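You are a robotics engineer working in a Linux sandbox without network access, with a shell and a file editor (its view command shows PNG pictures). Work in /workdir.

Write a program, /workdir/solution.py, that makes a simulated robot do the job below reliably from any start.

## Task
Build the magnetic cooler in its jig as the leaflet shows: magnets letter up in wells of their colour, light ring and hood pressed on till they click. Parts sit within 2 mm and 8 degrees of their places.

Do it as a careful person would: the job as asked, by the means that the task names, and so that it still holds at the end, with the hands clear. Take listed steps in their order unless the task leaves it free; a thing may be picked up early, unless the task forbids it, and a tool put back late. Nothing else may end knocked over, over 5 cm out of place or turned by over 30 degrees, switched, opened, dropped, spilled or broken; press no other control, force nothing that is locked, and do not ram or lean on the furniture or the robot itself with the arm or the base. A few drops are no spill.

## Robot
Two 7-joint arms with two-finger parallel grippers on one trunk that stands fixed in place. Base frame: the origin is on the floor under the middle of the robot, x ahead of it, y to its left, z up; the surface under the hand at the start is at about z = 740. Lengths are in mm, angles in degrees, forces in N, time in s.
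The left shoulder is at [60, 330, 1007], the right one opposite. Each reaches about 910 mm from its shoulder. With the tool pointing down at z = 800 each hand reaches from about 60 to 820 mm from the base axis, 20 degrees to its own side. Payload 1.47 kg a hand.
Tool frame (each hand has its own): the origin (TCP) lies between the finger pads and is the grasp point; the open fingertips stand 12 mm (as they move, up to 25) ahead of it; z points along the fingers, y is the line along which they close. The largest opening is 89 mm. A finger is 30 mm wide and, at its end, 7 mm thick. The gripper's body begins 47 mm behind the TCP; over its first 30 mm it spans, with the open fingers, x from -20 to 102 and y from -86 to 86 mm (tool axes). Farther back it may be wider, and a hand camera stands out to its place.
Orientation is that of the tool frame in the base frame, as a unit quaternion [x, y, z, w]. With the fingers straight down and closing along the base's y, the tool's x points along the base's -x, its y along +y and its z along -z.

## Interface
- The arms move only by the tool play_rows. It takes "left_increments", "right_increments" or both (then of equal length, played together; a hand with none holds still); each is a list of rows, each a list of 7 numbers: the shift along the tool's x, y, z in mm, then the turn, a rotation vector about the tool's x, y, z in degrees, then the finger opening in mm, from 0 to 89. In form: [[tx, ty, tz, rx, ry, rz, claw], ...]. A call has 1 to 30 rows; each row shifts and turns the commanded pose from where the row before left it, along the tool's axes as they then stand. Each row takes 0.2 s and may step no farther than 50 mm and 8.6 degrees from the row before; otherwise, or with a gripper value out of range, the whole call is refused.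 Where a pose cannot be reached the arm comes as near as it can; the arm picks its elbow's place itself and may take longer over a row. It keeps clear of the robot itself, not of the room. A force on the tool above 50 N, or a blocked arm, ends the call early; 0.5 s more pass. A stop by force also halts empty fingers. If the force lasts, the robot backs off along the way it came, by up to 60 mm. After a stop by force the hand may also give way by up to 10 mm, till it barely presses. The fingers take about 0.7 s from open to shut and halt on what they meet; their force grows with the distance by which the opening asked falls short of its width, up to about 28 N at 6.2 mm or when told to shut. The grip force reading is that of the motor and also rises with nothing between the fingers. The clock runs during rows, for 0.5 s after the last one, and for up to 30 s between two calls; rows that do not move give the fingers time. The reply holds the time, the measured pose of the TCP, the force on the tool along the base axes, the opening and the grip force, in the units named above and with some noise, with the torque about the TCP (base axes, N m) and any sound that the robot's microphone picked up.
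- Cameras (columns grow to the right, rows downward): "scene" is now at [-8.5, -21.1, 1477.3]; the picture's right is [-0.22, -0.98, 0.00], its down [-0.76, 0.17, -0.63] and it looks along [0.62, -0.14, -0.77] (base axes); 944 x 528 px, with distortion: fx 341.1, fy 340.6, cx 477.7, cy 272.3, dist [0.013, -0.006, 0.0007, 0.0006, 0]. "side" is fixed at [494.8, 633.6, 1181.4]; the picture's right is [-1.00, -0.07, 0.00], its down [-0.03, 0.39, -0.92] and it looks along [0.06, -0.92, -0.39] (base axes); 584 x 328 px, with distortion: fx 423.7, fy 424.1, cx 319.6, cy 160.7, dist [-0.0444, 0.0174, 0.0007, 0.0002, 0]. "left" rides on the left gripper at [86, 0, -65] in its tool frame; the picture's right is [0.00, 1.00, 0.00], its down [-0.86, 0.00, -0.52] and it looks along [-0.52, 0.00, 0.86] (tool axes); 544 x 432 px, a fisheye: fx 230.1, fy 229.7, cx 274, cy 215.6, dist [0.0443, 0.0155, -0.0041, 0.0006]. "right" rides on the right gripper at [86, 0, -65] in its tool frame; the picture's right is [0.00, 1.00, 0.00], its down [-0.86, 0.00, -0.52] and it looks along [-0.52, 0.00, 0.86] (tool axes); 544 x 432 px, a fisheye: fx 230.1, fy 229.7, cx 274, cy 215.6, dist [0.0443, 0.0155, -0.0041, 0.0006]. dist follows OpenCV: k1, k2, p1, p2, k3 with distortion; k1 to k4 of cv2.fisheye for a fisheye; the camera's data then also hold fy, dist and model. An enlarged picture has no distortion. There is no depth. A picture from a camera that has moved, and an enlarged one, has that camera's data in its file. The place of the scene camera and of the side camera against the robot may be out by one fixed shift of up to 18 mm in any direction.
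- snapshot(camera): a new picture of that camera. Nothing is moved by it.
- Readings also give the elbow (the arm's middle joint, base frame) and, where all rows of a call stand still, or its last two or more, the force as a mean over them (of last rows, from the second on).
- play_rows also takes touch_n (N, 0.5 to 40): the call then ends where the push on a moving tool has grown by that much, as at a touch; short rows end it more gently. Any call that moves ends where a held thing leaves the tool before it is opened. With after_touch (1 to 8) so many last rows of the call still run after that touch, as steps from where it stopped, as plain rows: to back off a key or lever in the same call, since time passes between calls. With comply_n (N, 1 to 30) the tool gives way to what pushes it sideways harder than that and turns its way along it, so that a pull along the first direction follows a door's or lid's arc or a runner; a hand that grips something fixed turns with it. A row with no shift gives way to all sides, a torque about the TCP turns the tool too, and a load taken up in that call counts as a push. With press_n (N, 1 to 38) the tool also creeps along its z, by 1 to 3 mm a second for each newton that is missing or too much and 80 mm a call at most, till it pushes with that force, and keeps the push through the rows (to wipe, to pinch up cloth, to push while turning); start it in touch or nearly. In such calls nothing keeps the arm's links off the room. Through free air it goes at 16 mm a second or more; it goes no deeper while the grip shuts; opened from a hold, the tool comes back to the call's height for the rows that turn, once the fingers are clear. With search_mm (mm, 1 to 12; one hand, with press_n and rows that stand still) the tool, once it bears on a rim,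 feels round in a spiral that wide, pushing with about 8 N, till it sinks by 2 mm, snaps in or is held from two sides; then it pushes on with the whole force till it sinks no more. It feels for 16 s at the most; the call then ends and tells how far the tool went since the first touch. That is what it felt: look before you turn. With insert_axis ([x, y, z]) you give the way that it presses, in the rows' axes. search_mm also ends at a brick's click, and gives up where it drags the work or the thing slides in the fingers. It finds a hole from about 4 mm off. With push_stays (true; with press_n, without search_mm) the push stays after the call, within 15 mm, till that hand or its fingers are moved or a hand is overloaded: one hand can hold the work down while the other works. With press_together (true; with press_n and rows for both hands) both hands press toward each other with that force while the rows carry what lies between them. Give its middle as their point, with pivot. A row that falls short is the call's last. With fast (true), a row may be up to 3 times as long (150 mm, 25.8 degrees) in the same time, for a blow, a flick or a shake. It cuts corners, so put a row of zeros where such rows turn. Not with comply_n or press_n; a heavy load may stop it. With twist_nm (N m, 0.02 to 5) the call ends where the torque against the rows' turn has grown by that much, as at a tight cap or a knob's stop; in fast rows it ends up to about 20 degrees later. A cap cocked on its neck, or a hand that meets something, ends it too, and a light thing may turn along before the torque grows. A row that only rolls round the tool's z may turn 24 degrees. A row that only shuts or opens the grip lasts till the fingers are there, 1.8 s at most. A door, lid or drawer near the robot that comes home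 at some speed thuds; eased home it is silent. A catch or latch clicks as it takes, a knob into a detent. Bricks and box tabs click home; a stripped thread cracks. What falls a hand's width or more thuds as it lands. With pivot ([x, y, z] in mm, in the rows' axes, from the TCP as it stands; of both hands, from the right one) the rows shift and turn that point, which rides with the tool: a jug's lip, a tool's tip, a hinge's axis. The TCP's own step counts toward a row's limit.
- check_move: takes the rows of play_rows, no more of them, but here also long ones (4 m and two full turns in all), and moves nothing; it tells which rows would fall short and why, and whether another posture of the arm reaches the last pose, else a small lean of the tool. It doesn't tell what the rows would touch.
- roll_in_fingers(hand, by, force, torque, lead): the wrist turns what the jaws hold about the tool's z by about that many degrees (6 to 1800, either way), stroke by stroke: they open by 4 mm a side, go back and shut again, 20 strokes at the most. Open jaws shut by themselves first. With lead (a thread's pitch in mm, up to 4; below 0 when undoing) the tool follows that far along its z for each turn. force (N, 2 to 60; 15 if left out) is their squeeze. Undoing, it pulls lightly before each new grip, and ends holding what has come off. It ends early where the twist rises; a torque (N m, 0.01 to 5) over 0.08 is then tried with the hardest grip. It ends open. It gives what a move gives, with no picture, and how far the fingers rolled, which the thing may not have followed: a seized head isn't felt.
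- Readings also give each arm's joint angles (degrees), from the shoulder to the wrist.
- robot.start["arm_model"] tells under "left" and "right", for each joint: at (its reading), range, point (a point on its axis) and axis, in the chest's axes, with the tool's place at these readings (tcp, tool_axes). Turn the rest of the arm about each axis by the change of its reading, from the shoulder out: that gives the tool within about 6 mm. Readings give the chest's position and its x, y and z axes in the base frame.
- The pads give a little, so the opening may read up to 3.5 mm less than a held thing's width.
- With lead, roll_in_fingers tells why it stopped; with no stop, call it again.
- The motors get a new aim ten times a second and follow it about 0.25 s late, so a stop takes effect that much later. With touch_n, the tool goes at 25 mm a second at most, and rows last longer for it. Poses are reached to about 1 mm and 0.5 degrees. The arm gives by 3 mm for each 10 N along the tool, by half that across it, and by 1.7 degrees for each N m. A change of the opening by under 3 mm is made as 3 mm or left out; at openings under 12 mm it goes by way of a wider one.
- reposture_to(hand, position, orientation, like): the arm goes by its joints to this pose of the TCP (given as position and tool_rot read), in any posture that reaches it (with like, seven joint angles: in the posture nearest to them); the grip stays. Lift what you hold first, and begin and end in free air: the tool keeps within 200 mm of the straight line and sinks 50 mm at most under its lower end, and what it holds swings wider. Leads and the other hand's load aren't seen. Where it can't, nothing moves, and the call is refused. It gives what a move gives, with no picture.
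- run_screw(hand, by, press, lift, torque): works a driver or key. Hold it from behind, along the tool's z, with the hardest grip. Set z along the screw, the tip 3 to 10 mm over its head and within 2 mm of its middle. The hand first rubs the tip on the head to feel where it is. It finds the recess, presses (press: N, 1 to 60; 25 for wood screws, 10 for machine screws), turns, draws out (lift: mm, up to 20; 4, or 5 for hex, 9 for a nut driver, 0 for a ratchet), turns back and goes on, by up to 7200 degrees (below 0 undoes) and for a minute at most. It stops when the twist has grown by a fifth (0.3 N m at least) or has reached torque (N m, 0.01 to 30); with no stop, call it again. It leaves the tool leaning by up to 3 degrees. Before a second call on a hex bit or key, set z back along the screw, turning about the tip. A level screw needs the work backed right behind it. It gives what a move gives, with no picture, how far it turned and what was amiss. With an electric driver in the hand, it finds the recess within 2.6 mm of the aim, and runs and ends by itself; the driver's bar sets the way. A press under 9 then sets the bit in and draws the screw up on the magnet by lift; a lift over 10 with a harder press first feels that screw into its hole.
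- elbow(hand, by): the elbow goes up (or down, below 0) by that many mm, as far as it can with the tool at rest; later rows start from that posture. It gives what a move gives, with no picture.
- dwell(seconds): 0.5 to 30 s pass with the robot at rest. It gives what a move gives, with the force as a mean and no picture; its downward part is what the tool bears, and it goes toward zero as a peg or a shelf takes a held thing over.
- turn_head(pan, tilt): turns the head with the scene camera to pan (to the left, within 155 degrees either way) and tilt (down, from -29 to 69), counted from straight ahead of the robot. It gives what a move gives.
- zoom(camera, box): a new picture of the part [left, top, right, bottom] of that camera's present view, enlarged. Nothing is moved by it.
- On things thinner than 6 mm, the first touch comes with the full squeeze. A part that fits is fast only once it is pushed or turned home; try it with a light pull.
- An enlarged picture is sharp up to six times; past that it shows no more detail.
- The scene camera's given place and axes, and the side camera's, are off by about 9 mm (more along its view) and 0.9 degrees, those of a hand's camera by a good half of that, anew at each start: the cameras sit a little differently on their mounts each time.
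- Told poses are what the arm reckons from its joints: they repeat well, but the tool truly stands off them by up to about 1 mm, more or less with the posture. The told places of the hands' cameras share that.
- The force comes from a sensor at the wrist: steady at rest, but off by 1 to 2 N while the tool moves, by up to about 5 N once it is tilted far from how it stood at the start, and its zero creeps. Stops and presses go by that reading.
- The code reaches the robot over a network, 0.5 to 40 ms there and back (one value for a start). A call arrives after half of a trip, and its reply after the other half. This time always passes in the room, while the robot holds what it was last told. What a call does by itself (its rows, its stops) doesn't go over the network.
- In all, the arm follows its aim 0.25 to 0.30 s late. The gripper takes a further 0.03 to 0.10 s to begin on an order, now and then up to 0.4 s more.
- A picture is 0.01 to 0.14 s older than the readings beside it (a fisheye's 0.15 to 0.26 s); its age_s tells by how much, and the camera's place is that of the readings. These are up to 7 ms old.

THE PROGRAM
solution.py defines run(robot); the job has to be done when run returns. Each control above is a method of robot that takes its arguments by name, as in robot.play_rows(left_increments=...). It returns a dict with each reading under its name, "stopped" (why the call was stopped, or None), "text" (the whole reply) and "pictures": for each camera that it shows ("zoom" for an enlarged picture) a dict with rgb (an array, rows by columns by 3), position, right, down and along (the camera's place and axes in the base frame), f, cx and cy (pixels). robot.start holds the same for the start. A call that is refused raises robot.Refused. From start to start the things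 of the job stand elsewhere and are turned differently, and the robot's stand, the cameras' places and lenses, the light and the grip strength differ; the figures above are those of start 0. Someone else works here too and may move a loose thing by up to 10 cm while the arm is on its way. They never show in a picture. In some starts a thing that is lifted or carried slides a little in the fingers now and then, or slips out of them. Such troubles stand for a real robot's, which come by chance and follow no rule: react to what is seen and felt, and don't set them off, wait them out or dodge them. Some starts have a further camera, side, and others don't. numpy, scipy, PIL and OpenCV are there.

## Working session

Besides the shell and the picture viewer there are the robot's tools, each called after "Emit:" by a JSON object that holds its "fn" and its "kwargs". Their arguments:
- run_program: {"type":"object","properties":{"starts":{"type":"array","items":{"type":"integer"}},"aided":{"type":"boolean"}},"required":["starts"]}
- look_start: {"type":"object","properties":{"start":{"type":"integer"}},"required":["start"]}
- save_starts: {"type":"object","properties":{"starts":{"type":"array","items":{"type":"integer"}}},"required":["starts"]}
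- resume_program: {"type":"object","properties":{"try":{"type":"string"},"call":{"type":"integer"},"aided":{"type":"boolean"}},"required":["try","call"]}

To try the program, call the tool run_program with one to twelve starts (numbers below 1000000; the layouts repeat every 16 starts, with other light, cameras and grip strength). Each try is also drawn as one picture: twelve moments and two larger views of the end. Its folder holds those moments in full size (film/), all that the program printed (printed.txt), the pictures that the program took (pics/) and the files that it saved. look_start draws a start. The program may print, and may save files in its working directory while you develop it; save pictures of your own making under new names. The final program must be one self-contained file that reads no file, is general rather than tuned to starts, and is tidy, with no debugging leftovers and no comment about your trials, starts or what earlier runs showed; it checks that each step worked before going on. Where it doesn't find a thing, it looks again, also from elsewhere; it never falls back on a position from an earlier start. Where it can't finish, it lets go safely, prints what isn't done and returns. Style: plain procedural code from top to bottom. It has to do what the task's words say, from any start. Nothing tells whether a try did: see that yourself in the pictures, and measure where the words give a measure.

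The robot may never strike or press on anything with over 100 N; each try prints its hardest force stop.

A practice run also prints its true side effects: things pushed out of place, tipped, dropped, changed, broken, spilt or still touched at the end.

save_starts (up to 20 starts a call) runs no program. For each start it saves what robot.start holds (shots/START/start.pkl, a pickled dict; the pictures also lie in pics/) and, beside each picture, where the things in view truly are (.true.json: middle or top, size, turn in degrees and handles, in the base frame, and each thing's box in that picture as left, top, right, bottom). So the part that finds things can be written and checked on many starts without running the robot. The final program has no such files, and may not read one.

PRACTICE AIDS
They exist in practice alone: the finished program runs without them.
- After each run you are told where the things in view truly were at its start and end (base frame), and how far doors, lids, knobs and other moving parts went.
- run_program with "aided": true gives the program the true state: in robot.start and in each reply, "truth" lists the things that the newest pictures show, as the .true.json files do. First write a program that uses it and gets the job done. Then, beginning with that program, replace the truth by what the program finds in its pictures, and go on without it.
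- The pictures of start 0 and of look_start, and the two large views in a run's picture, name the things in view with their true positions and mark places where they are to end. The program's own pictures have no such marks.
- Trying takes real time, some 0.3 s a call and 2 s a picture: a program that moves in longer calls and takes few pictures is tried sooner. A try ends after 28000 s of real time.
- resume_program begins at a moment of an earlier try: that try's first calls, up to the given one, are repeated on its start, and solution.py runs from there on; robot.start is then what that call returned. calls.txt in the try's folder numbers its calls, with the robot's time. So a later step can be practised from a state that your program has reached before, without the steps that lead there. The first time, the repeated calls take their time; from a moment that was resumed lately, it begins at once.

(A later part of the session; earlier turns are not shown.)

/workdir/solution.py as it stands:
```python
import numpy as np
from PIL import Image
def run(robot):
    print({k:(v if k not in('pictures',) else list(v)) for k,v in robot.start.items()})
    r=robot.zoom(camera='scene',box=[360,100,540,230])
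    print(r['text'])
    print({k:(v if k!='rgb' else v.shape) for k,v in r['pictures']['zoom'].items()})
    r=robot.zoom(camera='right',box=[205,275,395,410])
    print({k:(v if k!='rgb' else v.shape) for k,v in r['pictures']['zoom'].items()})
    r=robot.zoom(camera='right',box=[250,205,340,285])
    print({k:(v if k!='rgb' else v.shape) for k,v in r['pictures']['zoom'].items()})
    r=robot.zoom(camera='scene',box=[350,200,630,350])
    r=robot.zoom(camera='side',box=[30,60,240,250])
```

```bash
cd /workdir; cat > /tmp/m.py <<'E'
import pickle,numpy as np,cv2
ims=[]
for s in range(16):
    st=pickle.load(open(f'shots/{s}/start.pkl','rb'))
    p=st['pictures']
    print(s,[(k,v['rgb'].shape[:2],v['f'],v.get('model')) for k,v in p.items()], p['scene']['position'], p['side']['position'], st['left_tool_rot'],st['right_tool_rot'],st['left_joint angles'],st['right_joint angles'])
    ims.append(cv2.resize(p['scene']['rgb'],(472,264),interpolation=cv2.INTER_AREA))
m=np.vstack([np.hstack(ims[i*4:i*4+4]) for i in range(4)])
cv2.imwrite('/tmp/m.png',m[:,:,::-1])
E
python3 /tmp/m.py; python3 -c "import cv2,scipy,numpy,sys;print(cv2.__version__,scipy.__version__,numpy.__version__,sys.version)"; pip list 2>/dev/null | head -40; cat runs/002_start0/calls.txt
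```

```text
0 [('scene', (528, 944), 341.1, 'radial'), ('right', (432, 544), 230.1, 'fisheye'), ('left', (432, 544), 230.1, 'fisheye'), ('side', (328, 584), 423.7, 'radial')] [  -8.5  -21.1 1477.3] [ 494.8  633.6 1181.4] [0.0, 1.0, 0.001, 0.0] [-0.001, 1.0, 0.0, 0.0] [66.4, -16.4, -41.5, 112.7, -11.0, 79.9, -152.0] [78.8, -34.5, -44.0, 117.4, -23.2, 89.0, -139.4]
1 [('scene', (528, 944), 418.3, 'radial'), ('right', (432, 544), 230.1, 'fisheye'), ('left', (432, 544), 230.1, 'fisheye'), ('side', (328, 584), 457.1, 'radial')] [ -13.6  -15.1 1470.4] [ 144.   577.6 1188.3] [0.001, 1.0, 0.0, 0.0] [0.0, 1.0, 0.0, 0.0] [16.4, 10.8, 21.6, 89.6, -4.0, 80.4, -141.8] [-52.1, -5.1, 39.3, 115.2, 3.4, 68.7, 165.9]
2 [('scene', (528, 944), 412.1, 'radial'), ('right', (432, 544), 230.1, 'fisheye'), ('left', (432, 544), 230.1, 'fisheye'), ('side', (328, 584), 407.9, 'radial')] [ -13.6  -11.9 1469.7] [ 619.7  558.4 1428.2] [-0.001, 1.0, 0.0, 0.0] [0.0, 1.0, 0.0, -0.001] [39.2, -15.9, -14.6, 123.0, -4.2, 72.6, -153.6] [83.1, -20.7, -49.8, 117.3, -16.1, 77.0, -141.0]
3 [('scene', (528, 944), 343.7, 'radial'), ('right', (432, 544), 230.1, 'fisheye'), ('left', (432, 544), 230.1, 'fisheye'), ('side', (328, 584), 445.6, 'radial')] [ -12.4  -10.2 1470.9] [ 433.4  472.3 1450.7] [0.0, 1.0, 0.0, 0.0] [0.0, 1.0, -0.001, 0.0] [38.3, -14.7, -1.2, 110.7, -0.4, 84.0, -142.9] [89.3, -43.2, -53.2, 116.4, -33.3, 92.6, -136.5]
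4 [('scene', (528, 944), 373.3, 'radial'), ('right', (432, 544), 230.1, 'fisheye'), ('left', (432, 544), 230.1, 'fisheye'), ('side', (328, 584), 457.1, 'radial')] [  -7.9  -11.3 1476.1] [ 130.9  610.7 1200.4] [-0.001, 1.0, 0.0, 0.0] [0.0, 1.0, 0.0, 0.0] [38.9, -18.1, -15.0, 120.9, -4.7, 76.7, -154.3] [82.4, -29.8, -49.0, 121.4, -22.4, 79.9, -138.4]
5 [('scene', (528, 944), 402.2, 'radial'), ('right', (432, 544), 230.1, 'fisheye'), ('left', (432, 544), 230.1, 'fisheye'), ('side', (328, 584), 457.1, 'radial')] [  -6.7   -6.7 1476.9] [  38.  -623.6 1168.2] [-0.001, 1.0, 0.001, 0.0] [0.0, 1.0, 0.0, 0.001] [75.0, -34.1, -56.8, 126.6, -29.0, 75.8, -148.8] [55.9, -11.4, -26.4, 112.8, -5.2, 77.4, -148.9]
6 [('scene', (528, 944), 341.8, 'radial'), ('right', (432, 544), 230.1, 'fisheye'), ('left', (432, 544), 230.1, 'fisheye'), ('side', (328, 584), 436.5, 'radial')] [ -19.2  -24.8 1467.1] [ 373.6  608.9 1399.7] [-0.001, 1.0, 0.0, -0.001] [-0.002, 1.0, -0.001, -0.001] [61.4, -27.1, -23.2, 120.0, -10.4, 85.4, -138.6] [66.8, -32.2, -50.6, 125.3, -25.0, 77.8, -153.6]
7 [('scene', (528, 944), 368.3, 'radial'), ('right', (432, 544), 230.1, 'fisheye'), ('left', (432, 544), 230.1, 'fisheye'), ('side', (328, 584), 457.1, 'radial')] [ -13.1    1.6 1469.6] [  64.3  709.2 1083.6] [0.0, 1.0, 0.0, 0.0] [0.0, 1.0, 0.0, 0.0] [-60.0, -19.7, 48.2, 117.4, 15.0, 76.5, 162.9] [43.6, -13.4, -5.0, 115.4, -1.2, 77.9, -141.0]
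8 [('scene', (528, 944), 394.3, 'radial'), ('right', (432, 544), 230.1, 'fisheye'), ('left', (432, 544), 230.1, 'fisheye'), ('side', (328, 584), 452.2, 'radial')] [ -11.1  -19.4 1473.9] [ 442.3  580.6 1381.4] [0.0, 1.0, 0.0, 0.0] [-0.001, 1.0, 0.0, 0.0] [50.1, -9.0, -20.9, 117.0, -3.4, 71.5, -149.5] [73.0, -46.0, -39.3, 123.0, -27.3, 95.1, -139.4]
9 [('scene', (528, 944), 337.5, 'radial'), ('right', (432, 544), 230.1, 'fisheye'), ('left', (432, 544), 230.1, 'fisheye'), ('side', (328, 584), 440.7, 'radial')] [  -7.8  -11.4 1476.2] [ 592.9  826.7 1131.2] [-0.001, 1.0, 0.0, 0.001] [0.0, 1.0, 0.0, 0.0] [82.9, -48.6, -42.9, 119.9, -31.2, 98.4, -133.7] [26.0, -3.0, 5.4, 111.2, 0.3, 71.8, -148.7]
10 [('scene', (528, 944), 447.5, 'radial'), ('right', (432, 544), 230.1, 'fisheye'), ('left', (432, 544), 230.1, 'fisheye'), ('side', (328, 584), 457.1, 'radial')] [ -15.   -22.  1470.4] [ 187.1 -236.7 1705.6] [0.0, 1.0, 0.0, 0.0] [0.0, 1.0, 0.0, 0.0] [46.6, -12.5, -7.2, 111.9, -1.6, 80.5, -140.1] [-60.4, -21.0, 42.1, 121.3, 14.4, 75.1, 155.9]
11 [('scene', (528, 944), 370.9, 'radial'), ('right', (432, 544), 230.1, 'fisheye'), ('left', (432, 544), 230.1, 'fisheye'), ('side', (328, 584), 456.6, 'radial')] [-7.0000e+00 -9.0000e-01  1.4764e+03] [ 468.   666.8 1457.6] [0.0, 1.0, 0.0, 0.0] [0.0, 1.0, 0.0, 0.001] [37.1, -23.1, -15.7, 123.3, -6.2, 79.1, -156.2] [83.4, -17.8, -51.7, 121.7, -14.8, 70.1, -141.8]
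12 [('scene', (528, 944), 382.5, 'radial'), ('right', (432, 544), 230.1, 'fisheye'), ('left', (432, 544), 230.1, 'fisheye'), ('side', (328, 584), 457.1, 'radial')] [   2.8   17.3 1492.2] [ 230.3  554.2 1084.4] [-0.001, 1.0, 0.0, 0.0] [0.0, 1.0, 0.0, 0.001] [39.7, -11.8, -13.3, 122.4, -2.9, 69.1, -152.3] [78.7, -35.2, -46.2, 124.1, -24.9, 82.6, -138.4]
13 [('scene', (528, 944), 373.9, 'radial'), ('right', (432, 544), 230.1, 'fisheye'), ('left', (432, 544), 230.1, 'fisheye'), ('side', (328, 584), 432.2, 'radial')] [ -10.1   -6.1 1472.9] [ 413.    75.8 1673.5] [-0.001, 1.0, 0.0, 0.0] [-0.001, 1.0, -0.001, -0.001] [28.5, -2.8, 2.9, 113.3, 0.1, 69.5, -148.6] [77.1, -37.8, -43.1, 120.3, -24.8, 89.4, -139.1]
14 [('scene', (528, 944), 444.1, 'radial'), ('right', (432, 544), 230.1, 'fisheye'), ('left', (432, 544), 230.1, 'fisheye'), ('side', (328, 584), 415.9, 'radial')] [ -17.7  -19.9 1467.2] [ 304.6  696.1 1128.6] [0.0, 1.0, -0.002, 0.0] [0.0, 1.0, 0.0, 0.0] [32.7, -7.6, 8.2, 107.7, 1.3, 79.8, -139.4] [-61.3, -38.0, 39.8, 119.8, 23.2, 91.1, 152.4]
15 [('scene', (528, 944), 370.4, 'radial'), ('right', (432, 544), 230.1, 'fisheye'), ('left', (432, 544), 230.1, 'fisheye'), ('side', (328, 584), 426.2, 'radial')] [ -12.2  -21.5 1473.2] [ 294.5 -658.8 1463.5] [-0.001, 1.0, 0.0, 0.0] [0.0, 1.0, 0.001, 0.0] [39.5, -15.6, -14.4, 118.7, -4.0, 76.4, -153.4] [78.3, -35.5, -43.6, 117.6, -23.6, 89.7, -139.3]
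4.12.0 1.16.1 2.3.5 3.13.15 (main, Aug  5 2026, 12:25:43) [GCC 15.3.0]
1 0.1 s zoom
2 0.1 s zoom
3 0.1 s zoom
4 0.1 s zoom
5 0.2 s zoom
```

View /tmp/m.png

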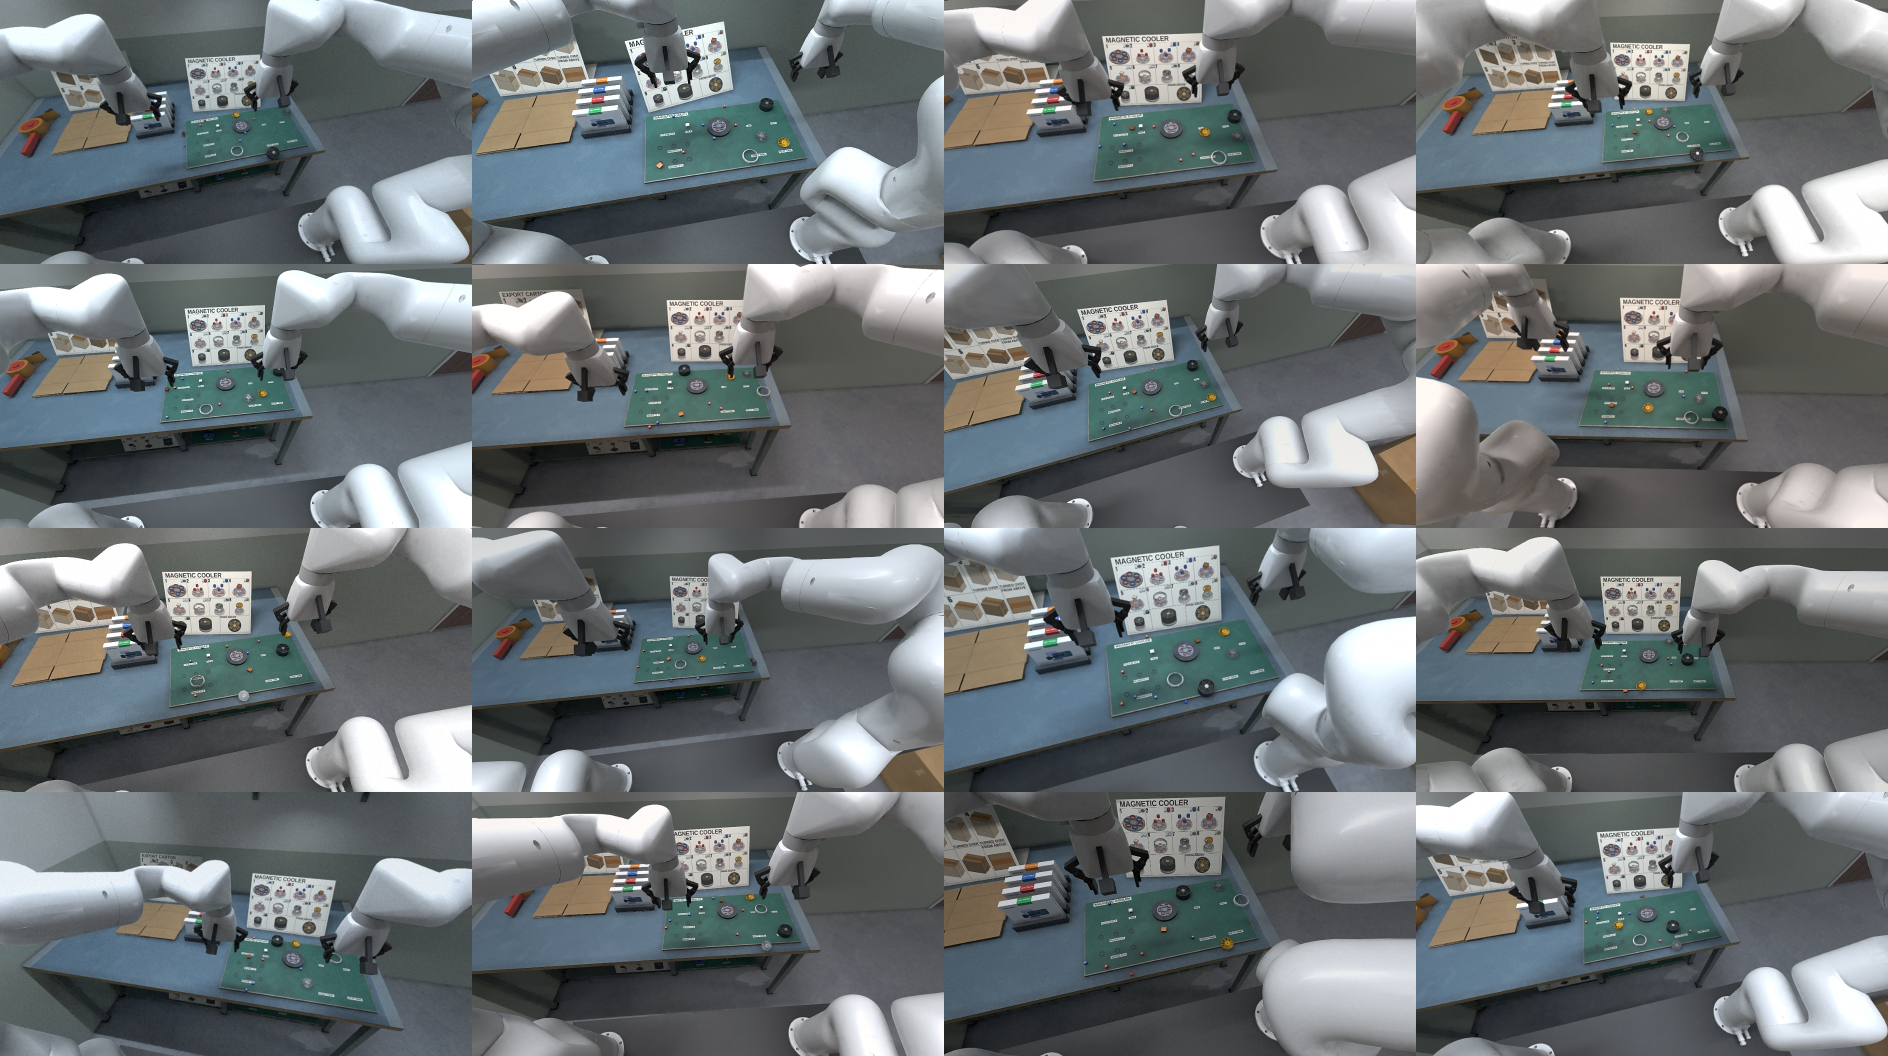

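```bash
mkdir -p /workdir/dev; cd /workdir; cat > dev/lib0.py <<'E'
import numpy as np, cv2, pickle, time
from scipy.spatial.transform import Rotation as Rot
np.set_printoptions(precision=2,suppress=True,linewidth=200)
DOWN=np.array([[-1.,0,0],[0,1,0],[0,0,-1]])
def rz(a): return Rot.from_euler('z',a,degrees=True).as_matrix()
def ry(a): return Rot.from_euler('y',a,degrees=True).as_matrix()
def rx(a): return Rot.from_euler('x',a,degrees=True).as_matrix()
S={}
def init(robot):
    S['robot']=robot; S['r']=robot.start; S['open']={h:robot.start[h+'_opening'] for h in('left','right')}
def pose(h,r=None):
    r=r or S['r']
    return np.array(r[h+'_position'],float),Rot.from_quat(r[h+'_tool_rot']).as_matrix()
def rows_between(p0,R0,p1,R1,claw,step=45,astep=8):
    rv=Rot.from_matrix(R0.T@R1).as_rotvec(degrees=True)
    n=int(max(1,np.ceil(np.linalg.norm(p1-p0)/step),np.ceil(np.linalg.norm(rv)/astep)))
    rows=[];R=R0
    for i in range(n):
        rows.append([*(R.T@(p1-p0)/n),*(rv/n),claw]); R=R@Rot.from_rotvec(rv/n,degrees=True).as_matrix()
    return [[float(x) for x in r] for r in rows]
def play(h,rows,**k):
    for i in range(0,len(rows),30):
        S['r']=S['robot'].play_rows(**{h+'_increments':rows[i:i+30]},**k)
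        if S['r']['stopped']: print('STOP',S['r']['stopped']);break
    return S['r']
def move(h,p,R=None,claw=None,step=45,**k):
    p0,R0=pose(h)
    if R is None:R=R0
    if claw is not None:S['open'][h]=claw
    r=play(h,rows_between(p0,R0,np.array(p,float),R,min(89,S['open'][h]),step),**k)
    q,Q=pose(h)
    print('move',h,np.array(p,float),'err',q-p,Rot.from_matrix(R.T@Q).as_rotvec(degrees=True),r[h+'_joint angles'],r[h+'_opening'],r[h+'_force'],r['time'])
    return r
def project(pic,P):
    d=np.atleast_2d(P)-np.array(pic['position'])
    x,y,z=d@np.array(pic['right']),d@np.array(pic['down']),d@np.array(pic['along'])
    if pic.get('model')=='fisheye':
        r=np.hypot(x,y);t=np.arctan2(r,z);k=pic['dist']
        s=t*(1+k[0]*t**2+k[1]*t**4+k[2]*t**6+k[3]*t**8)/np.maximum(r,1e-9)
        a,b=x*s,y*s
    else: a,b=x/z,y/z
    return np.stack([pic['cx']+pic['f']*a,pic['cy']+pic.get('fy',pic['f'])*b],-1)
def handcam(h):
    p,R=pose(h); pic=dict(S['robot'].start['pictures'][h]) if h in S['robot'].start['pictures'] else dict(f=230.1,fy=229.7,cx=274,cy=215.6,dist=[0.0443, 0.0155, -0.0041, 0.0006],model='fisheye')
    pic.update(position=p+R@[86,0,-65],right=R@[0,1,0],down=R@[-.856,0,-.517],along=R@[-.517,0,.856])
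    return pic
def zoom_at(cam,P,half):
    pic=handcam(cam) if cam in('left','right') else S['robot'].start['pictures'][cam]
    u,v=project(pic,np.array(P,float))[0]
    r=S['robot'].zoom(camera=cam,box=[int(u-half),int(v-half),int(u+half),int(v+half)])
    return r
def truth(name):
    return [t for t in S['robot'].start['truth'] if t['name']==name]
E
cat > dev/e1.py <<'E'
def run(robot):
    init(robot)
    h='right'
    def look(P,d,tilt,yaw=0,half=45):
        P=np.array(P,float)
        R=rz(yaw)@DOWN@ry(tilt)
        cam=P-d*(R@[-.2,0,.98])
        r=move(h,cam-R@[86,0,-65],R)
        z=zoom_at(h,P,half); print(z['text'],list(z))
        return r
    r=look([625,-180,764],130,0)
    print(r['text'],list(r['pictures']),list(r))
    print(robot.check_move(right_increments=[[-300,0,0,0,0,0,80],[0,0,0,0,0,-90,80]]))
    for n in['ring fan','heat sink','grille hood','light ring','cooling tile']:
        look(truth(n)[0]['centre'],140,0)
        P=np.array(truth(n)[0]['centre'])
        R=DOWN@ry(-25)
        move(h,P+[-10,0,50],R)
        zoom_at(h,P,60)
    P=np.array([625,-180,764.])
    move(h,P+[-10,0,50],R)
    zoom_at(h,P,60)
    move(h,[600,-180,900],DOWN@ry(-25))
    robot.snapshot(camera='right')
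    for y in(-80,-180,-280):
        zoom_at(h,[880,y,850],60)
    move(h,[500,0,900],DOWN,claw=12)
    robot.snapshot(camera='right')
    zoom_at('side',[500,0,920],45)
    zoom_at('scene',[500,0,920],45)
E
cat dev/lib0.py dev/e1.py > solution.py
```

```text
(no output)
```

Emit:
{"fn": "run_program", "kwargs": {"starts": [0], "aided": true}}

```text
start 0: the program ran to its end; ended at 26 s after 34 calls; force stops 0; side effects: none; picture: runs/003_start0/film.png
truly, at the start (base frame, mm): disc magnet middle [718.0, 15.0, 757.0], turned 57.0 degrees; disc magnet middle [571.0, -189.0, 757.0], turned -19.0 degrees; disc magnet middle [663.0, -263.0, 757.0], turned -176.0 degrees; disc magnet middle [568.0, 135.0, 746.0], turned 0.0 degrees; disc magnet middle [682.0, 45.0, 757.0], turned 138.0 degrees; disc magnet middle [526.0, -149.0, 757.0], turned -109.0 degrees; copper block middle [647.0, 138.0, 752.0], turned 143.0 degrees; cooling tile middle [655.0, -50.0, 762.0], turned -90.0 degrees; heat sink middle [680.0, -476.0, 762.0], turned -9.0 degrees; ring fan middle [722.0, -168.0, 756.0], turned 161.0 degrees; light ring middle [466.0, -120.0, 758.0], turned -14.0 degrees; grille hood middle [412.0, -288.0, 763.0], turned 150.0 degrees; green-sealed box middle [698.0, 285.0, 807.0], turned -90.0 degrees; cooler pallet middle [585.0, -180.0, 752.0], turned -90.0 degrees; cooler shell middle [625.0, -180.0, 764.0], turned -90.0 degrees; red-sealed box middle [756.0, 283.0, 807.0], turned -90.0 degrees
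truly, at the end (base frame, mm): disc magnet middle [718.0, 15.0, 757.0], turned 57.0 degrees; disc magnet middle [571.0, -189.0, 757.0], turned -19.0 degrees; disc magnet middle [663.0, -263.0, 757.0], turned -176.0 degrees; disc magnet middle [568.0, 135.0, 746.0], turned 0.0 degrees; disc magnet middle [682.0, 45.0, 757.0], turned 138.0 degrees; disc magnet middle [526.0, -149.0, 757.0], turned -109.0 degrees; copper block middle [647.0, 138.0, 752.0], turned 143.0 degrees; cooling tile middle [655.0, -50.0, 762.0], turned -90.0 degrees; heat sink middle [680.0, -476.0, 762.0], turned -9.0 degrees; ring fan middle [707.0, -72.0, 756.0], turned 156.0 degrees; light ring middle [466.0, -120.0, 758.0], turned -14.0 degrees; grille hood middle [412.0, -288.0, 763.0], turned 150.0 degrees; cooler pallet middle [585.0, -180.0, 752.0], turned -90.0 degrees; cooler shell middle [625.0, -180.0, 764.0], turned -90.0 degrees; green-sealed box middle [698.0, 285.0, 807.0], turned -90.0 degrees; red-sealed box middle [756.0, 283.0, 807.0], turned -90.0 degrees
, 85.1, -152.2] 88.8 [0.0, 0.0, -0.1] 5.5
5.74 times; it has an f, cx and cy of its own ['stopped', 'text', '5.74 times; it has an f, cx and cy of its own', 'truth', 'pictures']
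move right [ 712. -168.  806.] err [1.1 0.1 0.6] [ 0.05 -0.07  0.22] [147.6, -60.7, -116.9, 95.2, -84.5, 49.6, -117.4] 88.8 [0.0, 0.0, 0.1] 6.8
move right [ 738.  -476.   834.2] err [-1.1 -0.6  0.2] [ 0.   -0.11 -0.11] [140.9, -71.1, -113.9, 53.4, -60.6, 83.4, -171.6] 88.8 [0.3, -0.1, -0.3] 8.9
5.30 times; it has an f, cx and cy of its own ['stopped', 'text', '5.30 times; it has an f, cx and cy of its own', 'truth', 'pictures']
move right [ 670. -476.  812.] err [ 0.8  0.4 -0.4] [0.19 0.29 0.31] [107.5, -60.0, -112.4, 106.7, -78.6, 40.5, -148.9] 88.8 [-0.1, -0.1, 0.2] 10.5
move right [ 470.  -288.   835.2] err [-0.8 -0.1  0.7] [ 0.   -0.23 -0.23] [99.5, -45.2, -89.4, 135.4, -54.9, 60.1, -134.6] 88.8 [0.0, -0.3, -0.4] 12.6
5.29 times; it has an f, cx and cy of its own ['stopped', 'text', '5.29 times; it has an f, cx and cy of its own', 'truth', 'pictures']
move right [ 402. -288.  813.] err [-0.1 -0.2 -0.3] [-0.06  0.04  0.25] [69.9, -41.3, -77.5, 164.0, -95.7, 34.4, -105.4] 88.8 [0.0, -0.1, 0.0] 13.9
move right [ 524.  -120.   830.2] err [-1.  -0.1 -0.9] [ 0.34  0.34 -0.23] [141.1, -47.1, -106.4, 114.3, -52.7, 62.5, -120.9] 88.8 [0.1, 0.1, 0.1] 16.3
5.31 times; it has an f, cx and cy of its own ['stopped', 'text', '5.31 times; it has an f, cx and cy of its own', 'truth', 'pictures']
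move right [ 456. -120.  808.] err [2.1 0.4 0. ] [-0.17 -0.29  0.27] [131.6, -26.7, -103.7, 142.4, -85.3, 34.3, -83.2] 88.8 [-0.1, 0.1, 0.2] 18.5
move right [713.  -50.  834.2] err [-11.6  -2.8  -1.9] [-0.11 -0.92 -0.34] [175.3, -82.5, -90.7, 50.9, -84.2, 93.5, -134.0] 88.8 [-0.7, 0.5, 0.1] 20.9
5.51 times; it has an f, cx and cy of its own ['stopped', 'text', '5.51 times; it has an f, cx and cy of its own', 'truth', 'pictures']
move right [645. -50. 812.] err [0.  0.1 0.1] [ 0.32 -0.29  0.4 ] [151.9, -78.5, -95.9, 100.3, -104.5, 75.2, -103.7] 88.8 [-0.1, -0.2, 0.2] 22.3
move right [ 615. -180.  814.] err [ 0.5 -0.4  1. ] [-0.14  0.04 -0.09] [126.9, -77.9, -93.0, 118.9, -104.3, 71.8, -109.9] 88.8 [0.1, 0.4, 0.4] 23.6
move right [ 600. -180.  900.] err [ 0.1  0.5 -0.4] [-0.14  0.18 -0.09] [124.2, -73.0, -82.4, 120.1, -94.4, 77.7, -112.2] 88.8 [0.1, -0.1, 0.1] 24.6
move right [500.   0. 900.] err [ 0.7 -0.4 -0.8] [0.34 0.11 0.11] [157.2, -70.9, -84.8, 98.2, -70.3, 92.5, -103.1] 11.6 [0.2, 0.1, -0.2] 26.3
```

```bash
cd /workdir; head -c 2500 runs/003_start0/printed.txt; ls runs/003_start0/pics/*.png; cat > dev/mont.py <<'E'
import sys,cv2,numpy as np
out=sys.argv[1];cols=int(sys.argv[2]);w=int(sys.argv[3]);fs=sys.argv[4:]
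ims=[]
for f in fs:
    im=cv2.imread(f);s=w/im.shape[1]
    im=cv2.resize(im,None,fx=s,fy=s,interpolation=cv2.INTER_AREA if s<1 else cv2.INTER_CUBIC)[:,:w]
    cv2.putText(im,f.split('/')[-1][:-4],(3,12),0,.4,(0,255,255),1);ims.append(im)
H=max(i.shape[0] for i in ims)
ims=[np.pad(i,((0,H-i.shape[0]),(0,w-i.shape[1]),(0,0))) for i in ims]
while len(ims)%cols:ims.append(ims[0]*0)
cv2.imwrite(out,np.vstack([np.hstack(ims[i:i+cols]) for i in range(0,len(ims),cols)]))
E
python3 dev/mont.py /tmp/a.png 3 544 $(ls runs/003_start0/pics/*zoom.png | head -6);python3 dev/mont.py /tmp/b.png 3 544 $(ls runs/003_start0/pics/*zoom.png | head -12 | tail -6)
```

```text
move right [ 685.  -180.   826.4] err [ 0.3 -0.9  1.4] [ 0.   -0.11 -0.11] [162.0, -52.9, -132.2, 77.8, -40.1, 66.6, -145.9] 88.8 [0.2, 0.2, 0.0] 3.3
5.25 times; it has an f, cx and cy of its own ['stopped', 'text', '5.25 times; it has an f, cx and cy of its own', 'truth', 'pictures']
time: 3.3
left_position: [457.4, 197.9, 1067.5]
left_tool_rot: [0.0, 1.0, 0.001, 0.0]
left_force: [-0.2, -0.1, 0.1]
left_ft_torque: [0.01, -0.02, -0.01]
left_opening: 88.8
left_grip_force: 0.0
left_joint angles: [66.4, -16.4, -41.5, 112.7, -11.0, 80.0, -152.0]
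left_elbow: [74.0, 385.1, 1298.8]
right_position: [685.3, -180.9, 827.8]
right_tool_rot: [-0.001, 1.0, 0.0, 0.001]
right_force: [0.2, 0.2, 0.0]
right_ft_torque: [-0.03, 0.03, 0.0]
right_opening: 88.8
right_grip_force: 0.0
right_joint angles: [162.0, -52.9, -132.2, 77.8, -40.1, 66.6, -145.9]
right_elbow: [313.9, -372.1, 1155.9]
right joints allow a turn about the tool's z of: [330.0, -30.0]
chest position: [0.1, 0.1, 1007.0]
chest axes: [[1.0, 0.0, 0.0], [0.0, 1.0, 0.0], [0.0, 0.0, 1.0]]
head pan, tilt: [-12.7, 50.7] [] ['stopped', 'text', 'time', 'left_position', 'left_tool_rot', 'left_force', 'left_ft_torque', 'left_opening', 'left_grip_force', 'left_joint angles', 'left_elbow', 'right_position', 'right_tool_rot', 'right_force', 'right_ft_torque', 'right_opening', 'right_grip_force', 'right_joint angles', 'right_elbow', "right joints allow a turn about the tool's z of", 'chest position', 'chest axes', 'head pan, tilt', 'truth', 'pictures']
{'stopped': None, 'text': 'right hand would fall short: row 1, 2 (row 1: joint 1 at its end (1 is at the shoulder); short by 226.0 mm and 0.0 degrees; no clear posture reaches the last pose from here)', 'right hand would fall short': 'row 1, 2 (row 1: joint 1 at its end (1 is at the shoulder); short by 226.0 mm and 0.0 degrees; no clear posture reaches the last pose from here)', 'truth': [{'name': 'disc magnet', 'centre': [718.0, 15.0, 757.0], 'size': [12.0, 12.0, 10.0], 'yaw': 57.0, 'tilt': 0, 'foot_top_z': [752.0, 762.0]}, {'name': 'disc magnet', 'centre': [571.0, -189.0, 757.0], 'size': [12.0, 12.0, 10.0], 'yaw': -19.0, 'tilt': 0, 'foot_top_z': [752.0, 762.0]}, {'name': 'disc magnet', 'centre': [663.0, -263.0, 757.0], 'size': [12.0, 12.0, 10.0], 'yaw': -176.0, 'tilt': 0, 'foot_top_z': [752.0, 762.0]}, {'name': 'disc magnet', 'centre':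 [568.0, 135.0, 746.0], 'size': [12.0, 12.0, 10.0], 'yaw': 0.0, 'tilt': 90, 'foot_top_z': [739.0, 753.0]}, {'name': 'disc magnet', 'centre': [682.0, runs/003_start0/pics/000_left.png
runs/003_start0/pics/000_right.png
runs/003_start0/pics/000_scene.png
runs/003_start0/pics/000_side.png
runs/003_start0/pics/002_zoom.png
runs/003_start0/pics/006_zoom.png
runs/003_start0/pics/008_zoom.png
runs/003_start0/pics/010_zoom.png
runs/003_start0/pics/013_zoom.png
runs/003_start0/pics/015_zoom.png
runs/003_start0/pics/017_zoom.png
runs/003_start0/pics/020_zoom.png
runs/003_start0/pics/022_zoom.png
runs/003_start0/pics/024_zoom.png
runs/003_start0/pics/027_zoom.png
runs/003_start0/pics/029_zoom.png
runs/003_start0/pics/031_right.png
runs/003_start0/pics/032_zoom.png
runs/003_start0/pics/033_zoom.png
runs/003_start0/pics/034_zoom.png
runs/003_start0/pics/036_right.png
runs/003_start0/pics/037_zoom.png
runs/003_start0/pics/038_zoom.png
```

View /tmp/a.png

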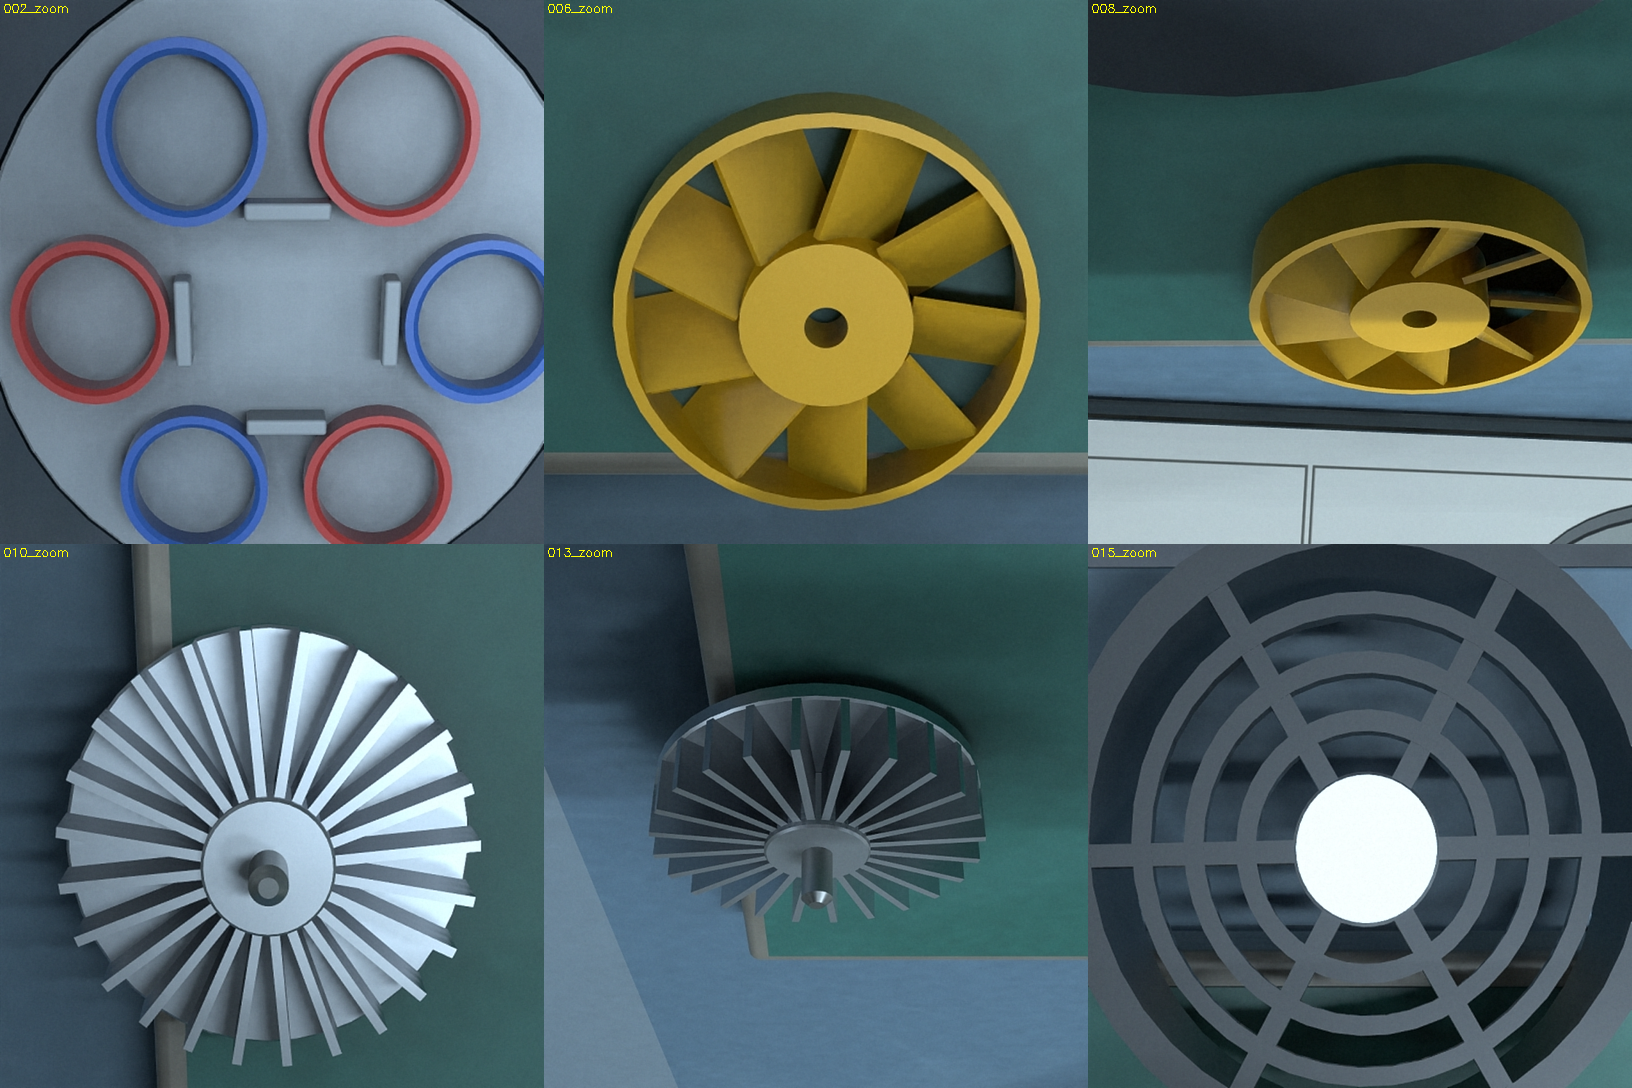

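View /tmp/b.png

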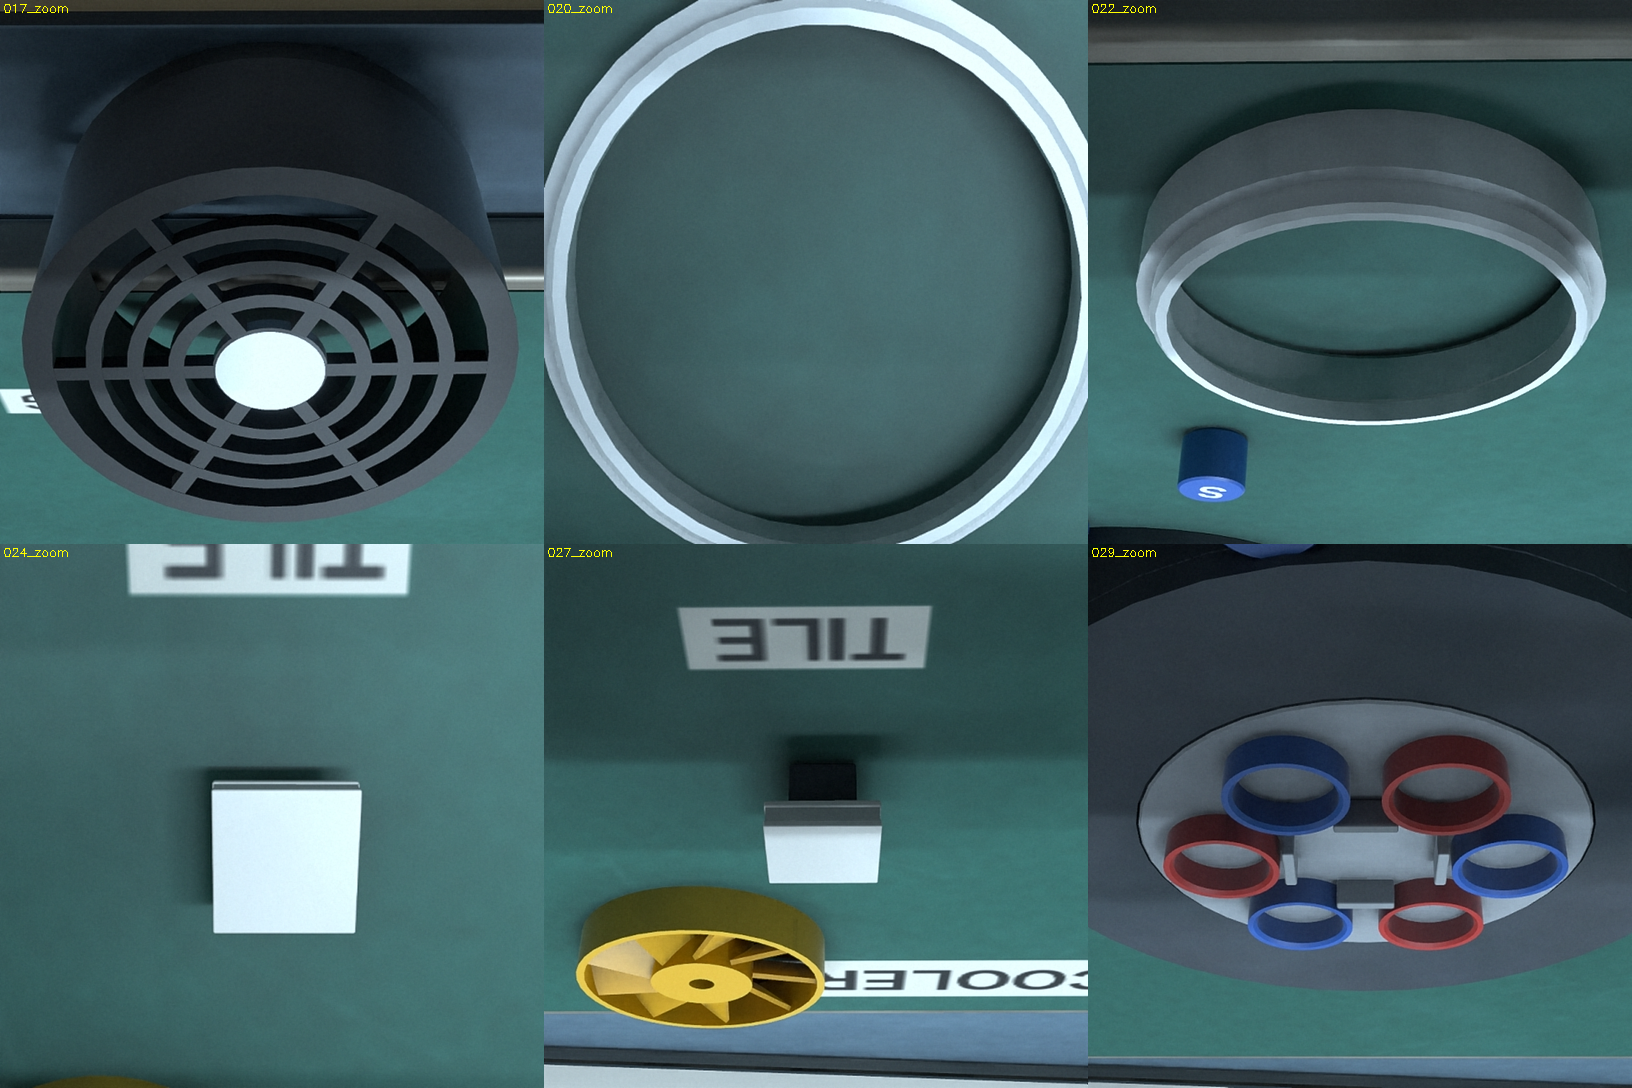

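```bash
cd /workdir; P=runs/003_start0/pics; python3 dev/mont.py /tmp/a.png 3 544 $P/032_zoom.png $P/033_zoom.png $P/034_zoom.png $P/036_right.png $P/037_zoom.png $P/038_zoom.png; for i in 002 029 037 038; do cat $P/${i}_zoom.json; echo; done; ls -la --time-style=full-iso $P | head -30 | cut -c 30-
```

```text
{"position": [599.7, -180.4, 892.4], "right": [-0.0004, 1.0, -0.0004], "down": [0.8554, 0.0004, 0.518], "along": [0.518, -0.0001, -0.8554], "f": 1209.1, "cx": 265.8, "cy": 732.6, "age_s": 0.173}
{"position": [510.3, -180.2, 838.0], "right": [-0.0026, 1.0, 0.0015], "down": [0.5593, 0.0003, 0.8289], "along": [0.8289, 0.003, -0.5593], "f": 999.0, "cx": 271.8, "cy": 251.1, "age_s": 0.192}
{"position": [494.8, 633.6, 1181.4], "right": [-0.9978, -0.0657, 0.0], "down": [-0.0255, 0.3871, -0.9217], "along": [0.0606, -0.9197, -0.388], "f": 1540.9, "cx": 210.2, "cy": 177.0, "age_s": 0.092}
{"position": [-8.6, -21.0, 1477.3], "right": [-0.2197, -0.9756, 0.0], "down": [-0.7554, 0.1701, -0.6328], "along": [0.6174, -0.139, -0.7743], "f": 1979.8, "cx": 829.9, "cy": 338.9, "age_s": 0.099}

96 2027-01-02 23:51:15.284123958 +0000 .
96 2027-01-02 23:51:19.176471794 +0000 ..
69 1970-01-01 00:00:00.000000000 +0000 000_left.json
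52 1970-01-01 00:00:00.000000000 +0000 000_left.png
68 1970-01-01 00:00:00.000000000 +0000 000_right.json
67 1970-01-01 00:00:00.000000000 +0000 000_right.png
72 1970-01-01 00:00:00.000000000 +0000 000_scene.json
94 1970-01-01 00:00:00.000000000 +0000 000_scene.png
74 1970-01-01 00:00:00.000000000 +0000 000_side.json
28 1970-01-01 00:00:00.000000000 +0000 000_side.png
94 1970-01-01 00:00:00.000000000 +0000 002_zoom.json
26 1970-01-01 00:00:00.000000000 +0000 002_zoom.png
92 1970-01-01 00:00:00.000000000 +0000 006_zoom.json
17 1970-01-01 00:00:00.000000000 +0000 006_zoom.png
93 1970-01-01 00:00:00.000000000 +0000 008_zoom.json
46 1970-01-01 00:00:00.000000000 +0000 008_zoom.png
92 1970-01-01 00:00:00.000000000 +0000 010_zoom.json
71 1970-01-01 00:00:00.000000000 +0000 010_zoom.png
95 1970-01-01 00:00:00.000000000 +0000 013_zoom.json
20 1970-01-01 00:00:00.000000000 +0000 013_zoom.png
93 1970-01-01 00:00:00.000000000 +0000 015_zoom.json
90 1970-01-01 00:00:00.000000000 +0000 015_zoom.png
93 1970-01-01 00:00:00.000000000 +0000 017_zoom.json
99 1970-01-01 00:00:00.000000000 +0000 017_zoom.png
95 1970-01-01 00:00:00.000000000 +0000 020_zoom.json
20 1970-01-01 00:00:00.000000000 +0000 020_zoom.png
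91 1970-01-01 00:00:00.000000000 +0000 022_zoom.json
72 1970-01-01 00:00:00.000000000 +0000 022_zoom.png
90 1970-01-01 00:00:00.000000000 +0000 024_zoom.json
```

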